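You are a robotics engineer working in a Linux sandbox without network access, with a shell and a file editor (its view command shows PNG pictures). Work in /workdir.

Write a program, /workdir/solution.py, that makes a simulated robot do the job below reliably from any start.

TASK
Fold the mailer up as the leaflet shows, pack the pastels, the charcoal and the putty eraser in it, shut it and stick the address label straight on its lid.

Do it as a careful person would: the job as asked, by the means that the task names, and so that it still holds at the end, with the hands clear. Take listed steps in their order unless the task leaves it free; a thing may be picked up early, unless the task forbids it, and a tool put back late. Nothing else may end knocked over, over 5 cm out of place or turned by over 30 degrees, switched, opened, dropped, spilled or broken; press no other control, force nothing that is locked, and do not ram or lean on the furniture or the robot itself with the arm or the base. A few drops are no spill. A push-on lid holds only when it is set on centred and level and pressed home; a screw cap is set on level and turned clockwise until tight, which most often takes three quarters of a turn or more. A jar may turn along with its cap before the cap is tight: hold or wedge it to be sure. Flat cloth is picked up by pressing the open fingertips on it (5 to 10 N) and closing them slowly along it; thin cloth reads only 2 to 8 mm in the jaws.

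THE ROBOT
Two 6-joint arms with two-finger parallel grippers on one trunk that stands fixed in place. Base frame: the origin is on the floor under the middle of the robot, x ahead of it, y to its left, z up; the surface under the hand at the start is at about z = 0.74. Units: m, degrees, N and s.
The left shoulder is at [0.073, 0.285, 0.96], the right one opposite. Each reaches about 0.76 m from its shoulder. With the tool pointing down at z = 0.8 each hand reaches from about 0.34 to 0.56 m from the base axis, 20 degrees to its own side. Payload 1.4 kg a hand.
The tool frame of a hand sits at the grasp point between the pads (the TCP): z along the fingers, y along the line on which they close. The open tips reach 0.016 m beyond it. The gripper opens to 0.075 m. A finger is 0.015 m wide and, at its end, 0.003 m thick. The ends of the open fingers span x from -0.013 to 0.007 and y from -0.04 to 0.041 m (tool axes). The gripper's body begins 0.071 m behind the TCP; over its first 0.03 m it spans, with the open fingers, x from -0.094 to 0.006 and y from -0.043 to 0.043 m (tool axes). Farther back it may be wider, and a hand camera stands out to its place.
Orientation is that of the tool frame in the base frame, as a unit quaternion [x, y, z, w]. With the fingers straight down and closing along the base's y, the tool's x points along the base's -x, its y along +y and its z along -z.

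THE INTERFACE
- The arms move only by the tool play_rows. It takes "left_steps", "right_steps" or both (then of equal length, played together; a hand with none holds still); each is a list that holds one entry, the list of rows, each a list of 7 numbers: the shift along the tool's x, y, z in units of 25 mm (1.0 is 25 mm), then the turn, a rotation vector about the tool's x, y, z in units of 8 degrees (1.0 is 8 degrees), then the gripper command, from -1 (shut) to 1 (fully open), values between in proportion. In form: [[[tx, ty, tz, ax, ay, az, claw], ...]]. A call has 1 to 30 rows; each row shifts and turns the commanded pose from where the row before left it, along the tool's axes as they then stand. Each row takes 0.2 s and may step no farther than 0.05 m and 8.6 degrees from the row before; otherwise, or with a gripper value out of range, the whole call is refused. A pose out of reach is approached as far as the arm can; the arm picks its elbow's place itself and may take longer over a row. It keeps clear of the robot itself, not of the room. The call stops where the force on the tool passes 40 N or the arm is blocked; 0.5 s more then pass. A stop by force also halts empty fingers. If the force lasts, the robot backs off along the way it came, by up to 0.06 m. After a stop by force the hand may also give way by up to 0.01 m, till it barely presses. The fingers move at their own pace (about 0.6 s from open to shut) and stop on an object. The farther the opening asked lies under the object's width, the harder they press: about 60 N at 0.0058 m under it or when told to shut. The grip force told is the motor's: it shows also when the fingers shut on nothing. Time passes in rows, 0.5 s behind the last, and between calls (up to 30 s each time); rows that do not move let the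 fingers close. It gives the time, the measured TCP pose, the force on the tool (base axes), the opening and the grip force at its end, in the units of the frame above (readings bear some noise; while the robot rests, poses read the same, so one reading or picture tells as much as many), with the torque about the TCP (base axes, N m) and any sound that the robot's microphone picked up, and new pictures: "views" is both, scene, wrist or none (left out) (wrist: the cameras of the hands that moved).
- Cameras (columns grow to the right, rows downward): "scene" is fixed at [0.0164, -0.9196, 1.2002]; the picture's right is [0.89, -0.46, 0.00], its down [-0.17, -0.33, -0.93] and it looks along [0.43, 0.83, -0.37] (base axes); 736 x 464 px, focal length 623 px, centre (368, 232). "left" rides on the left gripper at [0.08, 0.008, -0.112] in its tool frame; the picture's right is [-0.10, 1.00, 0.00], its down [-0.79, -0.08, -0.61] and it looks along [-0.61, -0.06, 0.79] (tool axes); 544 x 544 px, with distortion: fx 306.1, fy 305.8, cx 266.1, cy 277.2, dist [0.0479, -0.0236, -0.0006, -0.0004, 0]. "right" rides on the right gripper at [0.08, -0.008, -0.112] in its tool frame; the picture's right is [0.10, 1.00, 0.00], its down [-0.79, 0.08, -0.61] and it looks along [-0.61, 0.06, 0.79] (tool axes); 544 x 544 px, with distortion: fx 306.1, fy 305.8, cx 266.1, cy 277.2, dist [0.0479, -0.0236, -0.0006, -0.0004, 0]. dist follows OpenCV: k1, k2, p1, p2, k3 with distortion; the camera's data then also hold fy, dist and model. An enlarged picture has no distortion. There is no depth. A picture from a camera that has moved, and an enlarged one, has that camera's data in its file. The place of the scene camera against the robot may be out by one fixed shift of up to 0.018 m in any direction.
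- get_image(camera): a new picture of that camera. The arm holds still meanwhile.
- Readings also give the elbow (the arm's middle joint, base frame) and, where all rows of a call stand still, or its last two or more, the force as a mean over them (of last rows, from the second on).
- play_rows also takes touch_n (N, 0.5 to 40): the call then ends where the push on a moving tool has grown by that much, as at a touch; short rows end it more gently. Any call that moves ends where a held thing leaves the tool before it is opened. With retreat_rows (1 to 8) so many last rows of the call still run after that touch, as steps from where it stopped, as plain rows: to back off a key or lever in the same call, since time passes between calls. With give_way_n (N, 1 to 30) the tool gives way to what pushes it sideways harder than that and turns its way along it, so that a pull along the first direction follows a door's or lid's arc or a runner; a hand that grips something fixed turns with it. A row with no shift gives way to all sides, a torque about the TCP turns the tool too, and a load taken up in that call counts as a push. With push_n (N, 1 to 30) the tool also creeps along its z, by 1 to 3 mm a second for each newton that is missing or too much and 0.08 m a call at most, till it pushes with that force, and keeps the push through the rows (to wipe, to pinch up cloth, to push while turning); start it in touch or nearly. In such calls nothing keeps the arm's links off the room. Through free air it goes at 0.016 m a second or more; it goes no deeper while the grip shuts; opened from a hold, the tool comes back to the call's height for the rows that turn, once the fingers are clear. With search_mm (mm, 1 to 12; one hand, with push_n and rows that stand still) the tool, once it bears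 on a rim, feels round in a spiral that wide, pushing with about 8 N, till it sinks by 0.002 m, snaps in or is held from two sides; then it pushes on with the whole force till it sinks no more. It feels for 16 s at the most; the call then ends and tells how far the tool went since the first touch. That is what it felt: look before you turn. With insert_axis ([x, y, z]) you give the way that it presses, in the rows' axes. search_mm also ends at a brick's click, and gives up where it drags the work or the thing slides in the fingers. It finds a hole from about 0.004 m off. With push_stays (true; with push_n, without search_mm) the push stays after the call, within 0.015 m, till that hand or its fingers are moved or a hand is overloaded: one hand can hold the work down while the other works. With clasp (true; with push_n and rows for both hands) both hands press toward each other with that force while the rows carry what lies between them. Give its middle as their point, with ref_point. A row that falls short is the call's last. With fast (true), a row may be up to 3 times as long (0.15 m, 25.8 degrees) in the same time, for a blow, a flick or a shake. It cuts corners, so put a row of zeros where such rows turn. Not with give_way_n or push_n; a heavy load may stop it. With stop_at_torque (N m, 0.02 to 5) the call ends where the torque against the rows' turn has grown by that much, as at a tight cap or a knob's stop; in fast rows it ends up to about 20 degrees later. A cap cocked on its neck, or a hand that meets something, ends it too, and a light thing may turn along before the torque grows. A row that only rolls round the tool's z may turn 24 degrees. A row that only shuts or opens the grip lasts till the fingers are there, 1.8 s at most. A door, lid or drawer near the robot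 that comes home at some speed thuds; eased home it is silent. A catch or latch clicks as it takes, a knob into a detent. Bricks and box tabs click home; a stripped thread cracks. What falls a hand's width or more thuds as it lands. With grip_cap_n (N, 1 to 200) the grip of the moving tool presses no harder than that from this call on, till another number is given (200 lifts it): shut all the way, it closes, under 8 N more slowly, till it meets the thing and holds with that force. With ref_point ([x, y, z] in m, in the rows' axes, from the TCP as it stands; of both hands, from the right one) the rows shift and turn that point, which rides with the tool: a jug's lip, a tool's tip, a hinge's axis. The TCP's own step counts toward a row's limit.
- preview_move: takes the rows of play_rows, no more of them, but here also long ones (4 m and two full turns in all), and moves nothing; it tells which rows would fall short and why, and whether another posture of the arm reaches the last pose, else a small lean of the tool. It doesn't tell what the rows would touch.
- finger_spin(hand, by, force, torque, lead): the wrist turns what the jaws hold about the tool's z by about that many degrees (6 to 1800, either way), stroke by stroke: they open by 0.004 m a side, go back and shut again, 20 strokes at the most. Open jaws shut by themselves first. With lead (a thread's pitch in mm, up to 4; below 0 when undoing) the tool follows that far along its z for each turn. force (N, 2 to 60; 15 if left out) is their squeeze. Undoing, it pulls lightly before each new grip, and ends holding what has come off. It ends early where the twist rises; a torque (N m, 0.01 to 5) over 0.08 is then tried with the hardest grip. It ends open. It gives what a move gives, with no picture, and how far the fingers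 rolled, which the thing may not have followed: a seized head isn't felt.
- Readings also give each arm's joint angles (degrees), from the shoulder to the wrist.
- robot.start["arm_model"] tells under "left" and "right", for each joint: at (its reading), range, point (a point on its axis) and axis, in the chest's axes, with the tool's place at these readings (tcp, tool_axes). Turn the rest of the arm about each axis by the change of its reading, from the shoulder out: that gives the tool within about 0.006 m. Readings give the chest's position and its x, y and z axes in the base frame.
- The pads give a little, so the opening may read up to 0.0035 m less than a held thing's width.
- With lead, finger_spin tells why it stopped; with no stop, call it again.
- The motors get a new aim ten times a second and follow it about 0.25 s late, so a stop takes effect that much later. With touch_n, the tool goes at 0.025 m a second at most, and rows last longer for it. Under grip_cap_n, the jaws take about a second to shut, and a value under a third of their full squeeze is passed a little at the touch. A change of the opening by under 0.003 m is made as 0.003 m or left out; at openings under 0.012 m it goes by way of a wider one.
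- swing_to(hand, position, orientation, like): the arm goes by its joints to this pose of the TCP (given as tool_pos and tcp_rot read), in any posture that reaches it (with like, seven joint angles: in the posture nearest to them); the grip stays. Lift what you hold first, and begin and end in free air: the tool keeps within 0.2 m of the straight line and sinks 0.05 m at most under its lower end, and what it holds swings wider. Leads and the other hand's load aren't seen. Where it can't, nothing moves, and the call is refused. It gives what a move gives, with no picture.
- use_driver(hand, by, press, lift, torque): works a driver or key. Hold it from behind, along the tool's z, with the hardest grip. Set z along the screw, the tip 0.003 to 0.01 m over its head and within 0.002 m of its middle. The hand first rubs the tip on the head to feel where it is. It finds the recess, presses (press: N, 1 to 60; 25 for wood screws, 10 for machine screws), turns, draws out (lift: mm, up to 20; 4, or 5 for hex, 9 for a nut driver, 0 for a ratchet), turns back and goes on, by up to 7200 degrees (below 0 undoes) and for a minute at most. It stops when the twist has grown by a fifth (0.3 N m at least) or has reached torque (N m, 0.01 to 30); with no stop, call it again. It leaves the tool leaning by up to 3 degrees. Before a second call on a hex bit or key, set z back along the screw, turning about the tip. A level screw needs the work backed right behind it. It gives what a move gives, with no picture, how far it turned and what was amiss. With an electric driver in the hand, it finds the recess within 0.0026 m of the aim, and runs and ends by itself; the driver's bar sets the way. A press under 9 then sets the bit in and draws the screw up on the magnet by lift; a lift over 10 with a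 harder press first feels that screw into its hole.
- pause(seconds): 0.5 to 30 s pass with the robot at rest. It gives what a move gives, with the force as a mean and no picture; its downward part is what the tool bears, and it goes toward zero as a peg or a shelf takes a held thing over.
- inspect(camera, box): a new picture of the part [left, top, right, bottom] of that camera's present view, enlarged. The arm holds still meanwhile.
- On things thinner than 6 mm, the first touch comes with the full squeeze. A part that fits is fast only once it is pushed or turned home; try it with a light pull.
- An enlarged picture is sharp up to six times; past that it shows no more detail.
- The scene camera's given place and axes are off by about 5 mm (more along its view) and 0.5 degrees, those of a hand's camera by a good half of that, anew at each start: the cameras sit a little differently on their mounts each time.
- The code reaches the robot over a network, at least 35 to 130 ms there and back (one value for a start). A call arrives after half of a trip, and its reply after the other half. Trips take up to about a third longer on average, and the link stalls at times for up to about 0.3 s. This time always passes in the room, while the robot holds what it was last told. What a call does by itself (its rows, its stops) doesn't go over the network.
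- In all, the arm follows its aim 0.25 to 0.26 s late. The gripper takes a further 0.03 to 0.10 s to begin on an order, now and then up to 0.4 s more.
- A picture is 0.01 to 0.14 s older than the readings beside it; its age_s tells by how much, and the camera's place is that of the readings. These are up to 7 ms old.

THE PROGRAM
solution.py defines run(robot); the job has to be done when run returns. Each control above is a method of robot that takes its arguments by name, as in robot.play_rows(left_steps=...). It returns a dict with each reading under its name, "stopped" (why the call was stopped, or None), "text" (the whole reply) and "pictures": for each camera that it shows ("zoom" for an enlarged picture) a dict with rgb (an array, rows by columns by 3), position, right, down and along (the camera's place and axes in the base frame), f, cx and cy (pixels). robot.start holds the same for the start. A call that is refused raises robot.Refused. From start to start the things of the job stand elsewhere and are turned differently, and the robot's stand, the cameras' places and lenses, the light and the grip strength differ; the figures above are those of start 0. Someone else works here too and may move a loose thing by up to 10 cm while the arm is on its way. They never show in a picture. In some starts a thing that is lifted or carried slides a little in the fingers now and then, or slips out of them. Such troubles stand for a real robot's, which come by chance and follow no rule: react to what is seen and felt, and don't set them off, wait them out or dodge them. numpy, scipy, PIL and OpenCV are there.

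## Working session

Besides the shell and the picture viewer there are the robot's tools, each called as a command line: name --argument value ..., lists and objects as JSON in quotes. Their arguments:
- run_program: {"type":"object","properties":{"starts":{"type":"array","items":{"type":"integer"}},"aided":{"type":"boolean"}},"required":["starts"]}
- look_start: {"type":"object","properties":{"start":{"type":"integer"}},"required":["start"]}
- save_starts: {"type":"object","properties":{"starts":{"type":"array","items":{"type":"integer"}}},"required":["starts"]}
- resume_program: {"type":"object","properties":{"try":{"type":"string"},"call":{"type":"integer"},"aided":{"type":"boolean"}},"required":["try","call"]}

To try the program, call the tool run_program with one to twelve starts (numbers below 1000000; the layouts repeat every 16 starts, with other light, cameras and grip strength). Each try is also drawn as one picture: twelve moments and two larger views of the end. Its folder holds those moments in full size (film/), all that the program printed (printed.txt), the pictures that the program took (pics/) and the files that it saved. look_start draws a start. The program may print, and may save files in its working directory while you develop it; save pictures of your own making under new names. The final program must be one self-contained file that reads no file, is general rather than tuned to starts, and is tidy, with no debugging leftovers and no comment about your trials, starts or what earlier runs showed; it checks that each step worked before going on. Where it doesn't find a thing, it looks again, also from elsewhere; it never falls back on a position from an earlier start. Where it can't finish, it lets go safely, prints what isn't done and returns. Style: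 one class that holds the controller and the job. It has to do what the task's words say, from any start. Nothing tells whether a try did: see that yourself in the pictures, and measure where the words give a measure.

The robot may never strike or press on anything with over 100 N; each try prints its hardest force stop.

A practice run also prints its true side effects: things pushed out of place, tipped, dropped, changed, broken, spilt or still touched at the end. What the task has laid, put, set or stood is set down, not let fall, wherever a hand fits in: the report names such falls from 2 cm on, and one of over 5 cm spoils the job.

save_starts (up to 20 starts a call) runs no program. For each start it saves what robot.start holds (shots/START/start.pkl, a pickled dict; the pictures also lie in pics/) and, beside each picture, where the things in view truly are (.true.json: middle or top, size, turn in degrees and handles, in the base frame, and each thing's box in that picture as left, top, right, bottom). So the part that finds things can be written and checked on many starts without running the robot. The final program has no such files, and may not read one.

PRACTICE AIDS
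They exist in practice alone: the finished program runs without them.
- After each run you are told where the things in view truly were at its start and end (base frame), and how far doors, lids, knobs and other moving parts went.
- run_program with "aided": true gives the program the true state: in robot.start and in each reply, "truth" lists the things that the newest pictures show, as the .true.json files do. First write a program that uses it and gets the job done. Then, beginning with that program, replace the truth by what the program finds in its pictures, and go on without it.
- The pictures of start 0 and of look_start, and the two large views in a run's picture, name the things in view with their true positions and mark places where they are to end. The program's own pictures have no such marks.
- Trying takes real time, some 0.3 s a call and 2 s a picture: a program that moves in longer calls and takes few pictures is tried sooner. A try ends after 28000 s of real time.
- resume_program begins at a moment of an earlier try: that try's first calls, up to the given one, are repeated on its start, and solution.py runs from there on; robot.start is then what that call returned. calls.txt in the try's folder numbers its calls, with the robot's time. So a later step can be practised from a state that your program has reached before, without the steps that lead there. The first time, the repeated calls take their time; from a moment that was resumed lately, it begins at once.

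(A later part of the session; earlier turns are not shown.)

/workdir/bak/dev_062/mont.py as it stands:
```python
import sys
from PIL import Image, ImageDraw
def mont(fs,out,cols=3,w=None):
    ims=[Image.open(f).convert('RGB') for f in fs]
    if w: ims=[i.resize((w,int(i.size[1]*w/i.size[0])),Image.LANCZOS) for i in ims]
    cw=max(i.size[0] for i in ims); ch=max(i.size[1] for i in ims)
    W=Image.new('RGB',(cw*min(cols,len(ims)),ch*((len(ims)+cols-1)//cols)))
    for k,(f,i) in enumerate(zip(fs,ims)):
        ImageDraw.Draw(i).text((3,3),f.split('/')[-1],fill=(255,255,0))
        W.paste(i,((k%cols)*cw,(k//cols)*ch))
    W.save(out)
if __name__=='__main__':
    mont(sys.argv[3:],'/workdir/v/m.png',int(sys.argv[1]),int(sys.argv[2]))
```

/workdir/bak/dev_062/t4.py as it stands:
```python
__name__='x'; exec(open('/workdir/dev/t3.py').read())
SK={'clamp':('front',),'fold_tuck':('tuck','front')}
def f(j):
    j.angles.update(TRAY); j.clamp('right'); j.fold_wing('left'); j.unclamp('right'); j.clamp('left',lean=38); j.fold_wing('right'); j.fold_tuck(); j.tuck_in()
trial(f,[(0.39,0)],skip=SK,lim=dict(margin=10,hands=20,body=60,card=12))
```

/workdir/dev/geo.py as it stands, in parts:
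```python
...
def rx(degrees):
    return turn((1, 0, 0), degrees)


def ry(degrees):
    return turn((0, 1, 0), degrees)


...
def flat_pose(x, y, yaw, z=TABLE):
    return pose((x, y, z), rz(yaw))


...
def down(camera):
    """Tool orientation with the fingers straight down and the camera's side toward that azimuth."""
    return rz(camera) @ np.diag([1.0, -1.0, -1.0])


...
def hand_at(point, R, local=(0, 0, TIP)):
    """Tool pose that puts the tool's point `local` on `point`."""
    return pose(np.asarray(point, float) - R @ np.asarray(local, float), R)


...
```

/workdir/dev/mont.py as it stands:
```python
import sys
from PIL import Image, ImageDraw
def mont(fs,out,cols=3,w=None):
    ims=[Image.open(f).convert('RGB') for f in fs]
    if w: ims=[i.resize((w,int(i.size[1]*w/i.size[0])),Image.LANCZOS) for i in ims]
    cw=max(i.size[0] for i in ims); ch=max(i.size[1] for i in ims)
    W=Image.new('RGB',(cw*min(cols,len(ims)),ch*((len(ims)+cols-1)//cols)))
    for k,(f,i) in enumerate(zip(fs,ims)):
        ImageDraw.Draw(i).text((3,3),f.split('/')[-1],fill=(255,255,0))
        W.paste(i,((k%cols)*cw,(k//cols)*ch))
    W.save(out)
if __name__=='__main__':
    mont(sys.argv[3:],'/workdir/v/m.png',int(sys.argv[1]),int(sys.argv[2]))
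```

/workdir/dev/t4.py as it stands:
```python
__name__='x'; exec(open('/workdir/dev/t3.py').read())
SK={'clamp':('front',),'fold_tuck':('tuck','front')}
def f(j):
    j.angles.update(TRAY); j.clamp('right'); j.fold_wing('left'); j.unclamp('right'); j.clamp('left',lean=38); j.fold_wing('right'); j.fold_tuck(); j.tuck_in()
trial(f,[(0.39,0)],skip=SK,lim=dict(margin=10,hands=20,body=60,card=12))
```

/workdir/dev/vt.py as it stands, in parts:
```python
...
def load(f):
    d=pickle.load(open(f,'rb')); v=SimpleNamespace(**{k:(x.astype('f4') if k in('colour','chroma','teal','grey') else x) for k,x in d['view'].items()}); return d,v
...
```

```bash
cd /workdir && cat > dev/items.py <<'E'
IT={}
for s in range(16):
    for f in glob.glob(f'/workdir/shots/{s}/pics/*.true.json'):
        for k in json.load(open(f))['things']:
            if k['name'] in('pastels','charcoal','putty eraser','picking board','mailer leaflet'): IT.setdefault(s,{})[k['name']]=(*k['centre'][:2],k['yaw'])
E
cat > /tmp/d.py <<'E'
__name__='x'; exec(open('/workdir/dev/t3.py').read()+open('/workdir/dev/items.py').read())
h='right'
for s in range(16):
    out=[]
    for n in ('pastels','charcoal','putty eraser'):
        if n not in IT[s]: out.append('-'); continue
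        p=IT[s][n]
        out.append(f"{p} {[min(int(ik(h,flat_pose(*p)@hand_at((0,0,z),R))[1]) for z in (0.012,0.06)) for R in (ry(15)@down(0),down(0),ry(-15)@down(180),rx(8)@ry(15)@down(0))]}")
    print(s,*out,IT[s].get('mailer leaflet'))
E
python3 /tmp/d.py; sed -i 's/\[(0.39,0)\]/[(0.39,0.03,-102),(0.39,0.02,-107)]/' dev/t4.py; python3 dev/t4.py | grep -v card
```

```text
0 (0.428, -0.384, -81.0) [4, 12, 47, 2] (0.354, -0.392, -87.0) [6, 15, 48, 4] (0.291, -0.409, -76.0) [-110, -121, 34, -106] None
1 (0.435, -0.28, -111.0) [48, 39, 2, 53] (0.366, -0.25, -117.0) [48, 46, -9, 40] (0.304, -0.233, -106.0) [34, 43, -5, 26] None
2 (0.386, -0.415, -84.0) [1, 9, 52, -122] (0.311, -0.418, -90.0) [1, 11, 40, -122] (0.248, -0.431, -79.0) [-104, -114, 27, -98] None
3 (0.501, -0.347, -96.0) [27, 32, 27, 27] (0.427, -0.336, -102.0) [33, 41, 20, 34] (0.362, -0.336, -91.0) [21, 30, 33, 20] None
4 (0.418, -0.348, -107.0) [36, 42, 17, 37] (0.347, -0.323, -113.0) [44, 49, 8, 35] (0.283, -0.311, -102.0) [29, 32, 17, 20] None
5 (0.391, -0.285, -67.0) [6, 15, 48, 4] (0.32, -0.311, -73.0) [6, 18, 37, 4] (0.263, -0.342, -62.0) [-110, -122, 22, -104] (0.579, -0.335, -90.0)
6 (0.426, -0.358, -91.0) [18, 26, 35, 18] (0.351, -0.353, -97.0) [23, 33, 30, 23] (0.286, -0.359, -86.0) [7, 20, 30, 5] None
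7 (0.541, -0.469, -108.0) [13, 15, 15, 25] (0.471, -0.442, -114.0) [32, 33, 22, 32] (0.408, -0.429, -103.0) [19, 27, 34, 19] None
8 (0.46, -0.344, -123.0) [46, 35, 0, 55] (0.399, -0.3, -129.0) [55, 43, -12, 48] (0.341, -0.271, -118.0) [41, 48, -7, 33] None
9 (0.463, -0.331, -86.0) [18, 25, 36, 18] (0.388, -0.332, -92.0) [23, 32, 30, 23] (0.325, -0.344, -81.0) [7, 18, 39, 5] None
10 (0.39, -0.435, -91.0) [5, 13, 49, 3] (0.315, -0.43, -97.0) [6, 16, 43, 4] (0.251, -0.436, -86.0) [-110, -121, 29, -105] None
11 (0.438, -0.364, -88.0) [15, 22, 39, 14] (0.363, -0.362, -94.0) [19, 28, 34, 18] (0.299, -0.371, -83.0) [2, 14, 34, -123] None
12 (0.37, -0.406, -90.0) [7, 16, 46, 5] (0.295, -0.401, -96.0) [9, 20, 36, 7] (0.231, -0.408, -85.0) [-112, 1, 22, -106] None
13 (0.502, -0.299, -73.0) [9, 16, 37, 8] (0.429, -0.317, -79.0) [13, 21, 41, 12] (0.369, -0.342, -68.0) [-120, 5, 49, -117] None
14 (0.515, -0.298, -102.0) [33, 28, 14, 40] (0.442, -0.278, -108.0) [47, 39, 5, 50] (0.378, -0.271, -97.0) [39, 47, 14, 40] None
15 (0.384, -0.338, -84.0) [14, 23, 40, 12] (0.309, -0.342, -90.0) [17, 28, 36, 15] (0.245, -0.356, -79.0) [-122, 12, 20, -117] None
(0.39, 0.03, -102)
   FAIL the left hand can't reach [0.526 0.151 0.86 ]: [  3.  91.   1. 117.  30. 252.] ['fold_wing:649', 'fork:647', 'pressing:21']
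(0.39, 0.02, -107)
   FAIL the left hand can't reach [0.536 0.129 0.86 ]: [  6.  70.  35.  96.  30. 248.] ['fold_wing:649', 'fork:647', 'pressing:21']
```

```bash
cd /workdir; ls; ls dev; wc -l dev/*.py; cat b.sh z.sh last.sh
```

```text
__pycache__
b.sh
bak
dev
last.sh
mk.sh
pics
runs
shots
solution.py
start0
v
z.sh
art.py
cal1.pkl
cal1.py
cal2.py
cal3.py
cal4.py
caldes.py
ctl.py
dbg.py
dry.py
e.py
fold.py
geo.py
geo1.py
geo2.npy
geo2.py
hv.py
items.py
lay.py
lib0.py
lid.py
lid_old.py
mont.py
o1.py
o2.py
poses.npy
r2.py
r3.py
roll1.py
sim.py
t1.py
t2.py
t3.py
t4.py
t5.py
t6.py
vis0.py
vt.py
   117 dev/art.py
    17 dev/cal1.py
    30 dev/cal2.py
    24 dev/cal3.py
    45 dev/cal4.py
    41 dev/caldes.py
   243 dev/ctl.py
   101 dev/dbg.py
    59 dev/dry.py
    18 dev/e.py
   365 dev/fold.py
   448 dev/geo.py
    30 dev/geo1.py
    49 dev/geo2.py
    19 dev/hv.py
     5 dev/items.py
    29 dev/lay.py
    71 dev/lib0.py
   125 dev/lid.py
   126 dev/lid_old.py
    13 dev/mont.py
    19 dev/o1.py
     7 dev/o2.py
    36 dev/r2.py
     7 dev/r3.py
    20 dev/roll1.py
    82 dev/sim.py
    22 dev/t1.py
     9 dev/t2.py
    23 dev/t3.py
     5 dev/t4.py
    17 dev/t5.py
    23 dev/t6.py
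   127 dev/vis0.py
    20 dev/vt.py
  2392 total
./mk.sh dev/geo.py dev/art.py dev/ctl.py dev/fold.py dev/lid.py dev/dbg.py dev/e.py
#!/bin/bash
# usage: z.sh [cols] [width] [last n zooms]
cd /workdir; D=$(./last.sh); echo $D; cat $D/log.txt; N=$(grep -c ' snap' $D/log.txt); F=$(ls $D/pics/*zoom.png 2>/dev/null | tail -${3:-$N}); [ -n "$F" ] && python3 dev/mont.py ${1:-2} ${2:-600} $F
#!/bin/bash
ls -d /workdir/runs/* | tail -1
```

```bash
cd /workdir; cat dev/ctl.py
```

```text
# ---------------------------------------------------------------- the job

PARKED = np.array([-8, 4, 101, 73, 90, -8.0])
SURVEY = np.array([(0, 21, 103, 67, 51, -8), (27, -18, 144, -1, 81, 26), (72, 7, 120, 52, 134, -43),
                   (57, 53, 52, 76, 104, -74), (63, 38, 62, 78, 130, 66)], float)
POINT = np.array([0, 0, TIP])
UP = np.array([0, 0, 1.0])
# The way of the fingertip that rolls a side in: its place across the mailer and above the table (mm),
# the hand's lean, the opening (mm) and the push (N). The other finger backs the outer wall.
ROLL = np.array([(251, 3, 0, 0, 0, 0), (244, 3, 3, 0, -2.5, 0), (235, 16, 12, 0, -3, 1), (220, 31, 24, 0, -3, 1),
                 (202, 45, 32, 0, -2.5, 1), (182, 66, 35, 0, -2, 1), (157, 90, 30, 0, -2.5, 1), (127, 105, 25, 0, -2.5, 1),
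                 (102, 106, 25, 20, -2.5, -1), (80, 94, 25, 66, -1.5, -4), (62, 77, 25, 58, -1, -5),
                 (56, 58, 14, 49, 0, -5), (64, 40, 4, 38, 0, -4), (69, 14, 0, 32, 0, 0)], float)
LID_GRIP = {h: grip_on("lid", (s * 76, 184), (-s * 0.77, -0.64), (s, 0)) for h, s in SIDE.items()}


class Unfinished(Exception):
    pass


class Job:
    def __init__(self, robot):
        self.robot = robot
        self.reply = robot.start
        chest = np.array(robot.start["chest position"])
        self.chain = {h: make_chain(robot.start["arm_model"][h], chest) for h in HANDS}
        self.errors = {h: ERROR_MEAN.copy() for h in HANDS}
        self.mount = dict(MOUNTS)
        self.heading = {h: np.zeros(6) for h in HANDS}
        self.claw = {h: 1.0 for h in HANDS}
        self.command, self.aimed, self.goal = {}, {}, {}
        for h in HANDS:
            self.resync(h)
        self.mailer = self.carrier = None
        self.angles = {}

    # ------------------------------------------------------------ readings

    def joints(self, h):
        return np.array(self.reply[h + "_joint angles"])[JOINTS]

    def read_pose(self, h):
        return pose(self.reply[h + "_tool_pos"], Rotation.from_quat(self.reply[h + "_tcp_rot"]).as_matrix())

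    def gap(self, h):
        return self.reply[h + "_finger_gap"]

    def force(self, h):
        return np.array(self.reply[h + "_wrist_force"])

    def hand(self, h):
        """Where the hand truly is."""
        q, chain = self.joints(h), self.chain[h]
        return self.read_pose(h) @ inv(forward(chain, q)[0]) @ self.posed(h, q - PLAY * self.heading[h])

    def posed(self, h, q):
        return true_forward(self.chain[h], self.errors[h], q)

    def tip(self, h, local=POINT):
        """A point of the hand in the mailer's frame, in millimetres."""
        return apply(inv(self.mailer) @ self.hand(h), local) / MM

    def take(self, reply):
        before = {h: self.joints(h) for h in HANDS}
        self.reply = reply
        for h in HANDS:
            moved = self.joints(h) - before[h]
            self.heading[h] = np.clip(self.heading[h] + moved / 0.15 * (np.abs(moved) > 0.15), -1, 1)
        if self.carrier:
            h, grip = self.carrier
            T = self.hand(h) @ grip
            self.mailer = flat_pose(T[0, 3], T[1, 3], yaw_of(T))

    def attach(self, h):
        """From now on the mailer is taken to move with this hand."""
        self.carrier = h, inv(self.hand(h)) @ self.mailer

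    def resync(self, h):
        self.command[h], self.aimed[h], self.goal[h] = self.read_pose(h), self.joints(h), self.hand(h)

    # ------------------------------------------------------------ motion

    def at(self, point, R, local=POINT):
        """The hand's pose with its point `local` on `point` (mm) and turned by R, both in the mailer's frame."""
        return self.mailer @ hand_at(np.array(point, float) * MM, R, local)

    def posture(self, h, goal):
        q, margin = any_inverse(self.chain[h], self.errors[h], goal)
        if margin < 0.5:
            raise Unfinished(f"the {h} hand can't reach {np.round(goal[:3, 3], 3)}: {np.round(q)}")
        return q

    def pressing(self, h, point, R, force, local=POINT, moment=(0, 0, 0)):
        """As `at`, but so far beyond that the soft joints push there with `force` and twist with `moment`."""
        q = self.posture(h, self.at(point, R, local))
        T, points, axes = forward(self.chain[h], q)
        M = self.mailer[:3, :3]
        torque = np.cross(axes, apply(T, local) - points) @ M @ force + axes @ M @ moment
        return self.posed(h, q + np.degrees(torque / STIFFNESS))

    def move(self, paths, speed=0.15, rest=0, jaws=None, **options):
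        """Takes each hand through its poses, in step with the other; `jaws` is the opening (mm), or one for each pose."""
        paths = {h: [p] if isinstance(p, np.ndarray) else list(p) for h, p in paths.items()}
        legs = max(map(len, paths.values()))
        paths = {h: [self.goal[h]] + p + p[-1:] * (legs - len(p)) for h, p in paths.items()}
        goals, marks = {h: [] for h in paths}, []
        for i in range(legs):
            steps = [untwist(inv(p[i]) @ p[i + 1]) for p in paths.values()]
            n = max(max(np.linalg.norm(s[:3]) / (0.2 * speed), np.degrees(np.linalg.norm(s[3:])) / 7.5) for s in steps)
            n = max(1, int(np.ceil(n - 1e-6)))
            marks.append(n + (marks[-1] if marks else -1))
            for h, p in paths.items():
                goals[h] += [blend(p[i], p[i + 1], k / n) for k in range(1, n)] + [p[i + 1]]
        plans = {h: self.plan(h, g + g[-1:] * rest) for h, g in goals.items()}
        rows = {}
        for h, (steps, self.command[h], self.aimed[h]) in plans.items():
            claws = self.claw[h] if jaws is None else np.clip(np.divide(jaws, 37.5) - 1, -1, 1)
            claws = np.interp(range(len(steps)), marks, np.broadcast_to(claws, legs))
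            self.goal[h], self.claw[h] = goals[h][-1], float(claws[-1])
            rows[h] = [np.r_[s[:3] / 0.025, np.degrees(s[3:]) / 8, claw].tolist() for s, claw in zip(steps, claws)]
        for i in range(0, len(steps), 30):
            self.take(self.robot.play_rows(**{h + "_steps": [r[i:i + 30]] for h, r in rows.items()}, **options))
            if self.reply["stopped"] or "out of reach" in self.reply["text"]:
                for h in HANDS if "measured one" in self.reply["text"] else rows:
                    self.resync(h)
                return False
        return True

    def plan(self, h, goals):
        command, q, steps = self.command[h], self.aimed[h], []
        for goal in goals:
            q, margin = inverse(self.chain[h], self.errors[h], goal, q)
            if margin < 0.3:
                raise Unfinished(f"the {h} hand can't reach {np.round(goal[:3, 3], 3)}: {np.round(q)}")
            T = forward(self.chain[h], q)[0]
            steps.append(untwist(inv(command) @ T))
            command = T
        return steps, command, q

    def glide(self, goals, **options):
        """Takes each hand by its joints to a pose or a posture."""
        ends = {h: g if g.ndim == 1 else self.posture(h, g) for h, g in goals.items()}
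        n = max(int(np.abs(q - self.aimed[h]).max() / 4.5) + 1 for h, q in ends.items())
        return self.move({h: [self.posed(h, k) for k in np.linspace(self.aimed[h], q, n + 1)[1:]]
                          for h, q in ends.items()}, speed=0.24, **options)

    def jaws(self, h, opening, **options):
        self.move({h: self.goal[h]}, jaws=opening, **options)

    def rise(self, *hands, height=0.94):
        self.move({h: shifted(self.goal[h], (0, 0, max(0.0, height - self.goal[h][2, 3]))) for h in hands})

    def park(self, *hands):
        self.glide({h: PARKED for h in hands})

    def settle(self, h, goal, within=1.0 * MM, tries=3, local=POINT):
        """Shifts the command until the fingertips rest at `goal`."""
        for _ in range(tries):
            miss = apply(goal, local) - apply(self.hand(h), local)
            if np.linalg.norm(miss) < within:
                break
            self.move({h: shifted(self.goal[h], miss)}, rest=1)

    # ------------------------------------------------------------ seeing

    def look(self, h):
        view = make_view(self.robot.get_image(camera=h)["pictures"][h])
        view.hand, view.gap, view.q = h, self.gap(h), self.joints(h) - PLAY * self.heading[h]
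        view.slip = view.T @ inv(MOUNTS[h]) @ inv(forward(self.chain[h], self.joints(h))[0])
        view.T = view.slip @ self.posed(h, view.q) @ self.mount[h]
        hide(view, [apply(inv(self.mount[h]), hull) for hull in hand_hulls(view.gap)], 6)
        g = OTHER[h]
        joints = forward(self.chain[g], self.joints(g))[1]
        links = [(self.hand(g), hull) for hull in hand_hulls(self.gap(g)) + WRIST_HULLS]
        links += [(np.eye(4), np.vstack([joints[i] + BALL, joints[i + 1] + BALL])) for i in (2, 3)]
        hide(view, [apply(inv(view.T) @ T, hull) for T, hull in links], 8)
        return view

    def facing(self, eye, target):
        """The hand's pose that shows `target` from `eye` (mm) in the part of the picture that the fingers leave free."""
        R = aim(np.subtract(target, eye), -UP) @ ry(15)
        return self.at(eye, R, MOUNTS["left"][:3, 3] * (1, 0, 1))

    def overlook(self, h):
        """Brings the hand's camera to where it sees the whole mailer."""
        self.glide({h: self.facing((SIDE[h] * 120, -150, 315), (0, 20, 45))}, jaws=75, rest=2)

    def locate(self, h, **doubt):
        """Learns the mailer's place and shape from the hand's camera; the named creases may stand anywhere in a range."""
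        view = self.look(h)
        fit = fit_mailer(view, self.mailer, self.angles, doubt, [name for name, angle in self.angles.items() if abs(angle) > 3])
        self.seen(view, fit, doubt)
        if fit and fit.share > 0.5:
            self.mailer, self.angles = fit.mailer, fit.angles
            if self.carrier:
                self.attach(self.carrier[0])
            return fit

    def survey(self):
        """Looks at the flat blank from many postures to learn where it and the hands truly are."""
        views = []
        self.rise(*HANDS)
        self.park(*HANDS)
        for h in HANDS:
            for i, q in enumerate(SURVEY):
                self.glide({h: q}, jaws=0 if i == 3 else 75, rest=2)
                view = self.look(h)
                view.blank, view.information, share = fit_blank(view, find_blank(view)[0])
                log(h, i, 'fit %.2f' % share)
                if share > 0.7:
                    views.append(view)
            self.park(h)
        log('res', self.calibrate(views))

    def calibrate(self, views):
        """Fits the arms' errors and the blank's place to the pictures of the flat blank."""
        n = len(ERROR_MEAN)
        for h in HANDS:
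            self.mount[h] = fit_mount(h, [v for v in views if v.hand == h])
        noise = np.diag(np.array([0.4 * MM] * 3 + [0.002] * 3) ** 2)
        roots = [np.linalg.inv(np.linalg.cholesky(9 * np.linalg.inv(v.information) + noise)) for v in views]

        def residual(x):
            parts = []
            for v, root in zip(views, roots):
                errors = x[:n] if v.hand == "left" else x[n:2 * n]
                camera = v.slip @ true_forward(self.chain[v.hand], errors, v.q) @ self.mount[v.hand]
                parts.append(root @ untwist(inv(camera) @ flat_pose(*x[-3:]) @ inv(v.blank)))
            return np.concatenate(parts)

        seen = views[-1].T @ views[-1].blank
        place = [seen[0, 3], seen[1, 3], yaw_of(seen)]
        x = prior = np.r_[ERROR_MEAN, ERROR_MEAN, place]
        spread = np.r_[ERROR_SPREAD, ERROR_SPREAD, 0.1, 0.1, 20]
        for scale in (200, 20, 4):
            x, _, r = solve(residual, x, prior, spread, scale, sigma=1, rounds=2)
        self.errors, self.mailer = {"left": x[:n], "right": x[n:2 * n]}, flat_pose(*x[-3:])
        for h in HANDS:
            self.goal[h] = self.posed(h, self.aimed[h])
        log('prior', np.round(((x - prior) / spread)[:-3], 1))
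        return np.abs(r).reshape(-1, 6).max(1)
```

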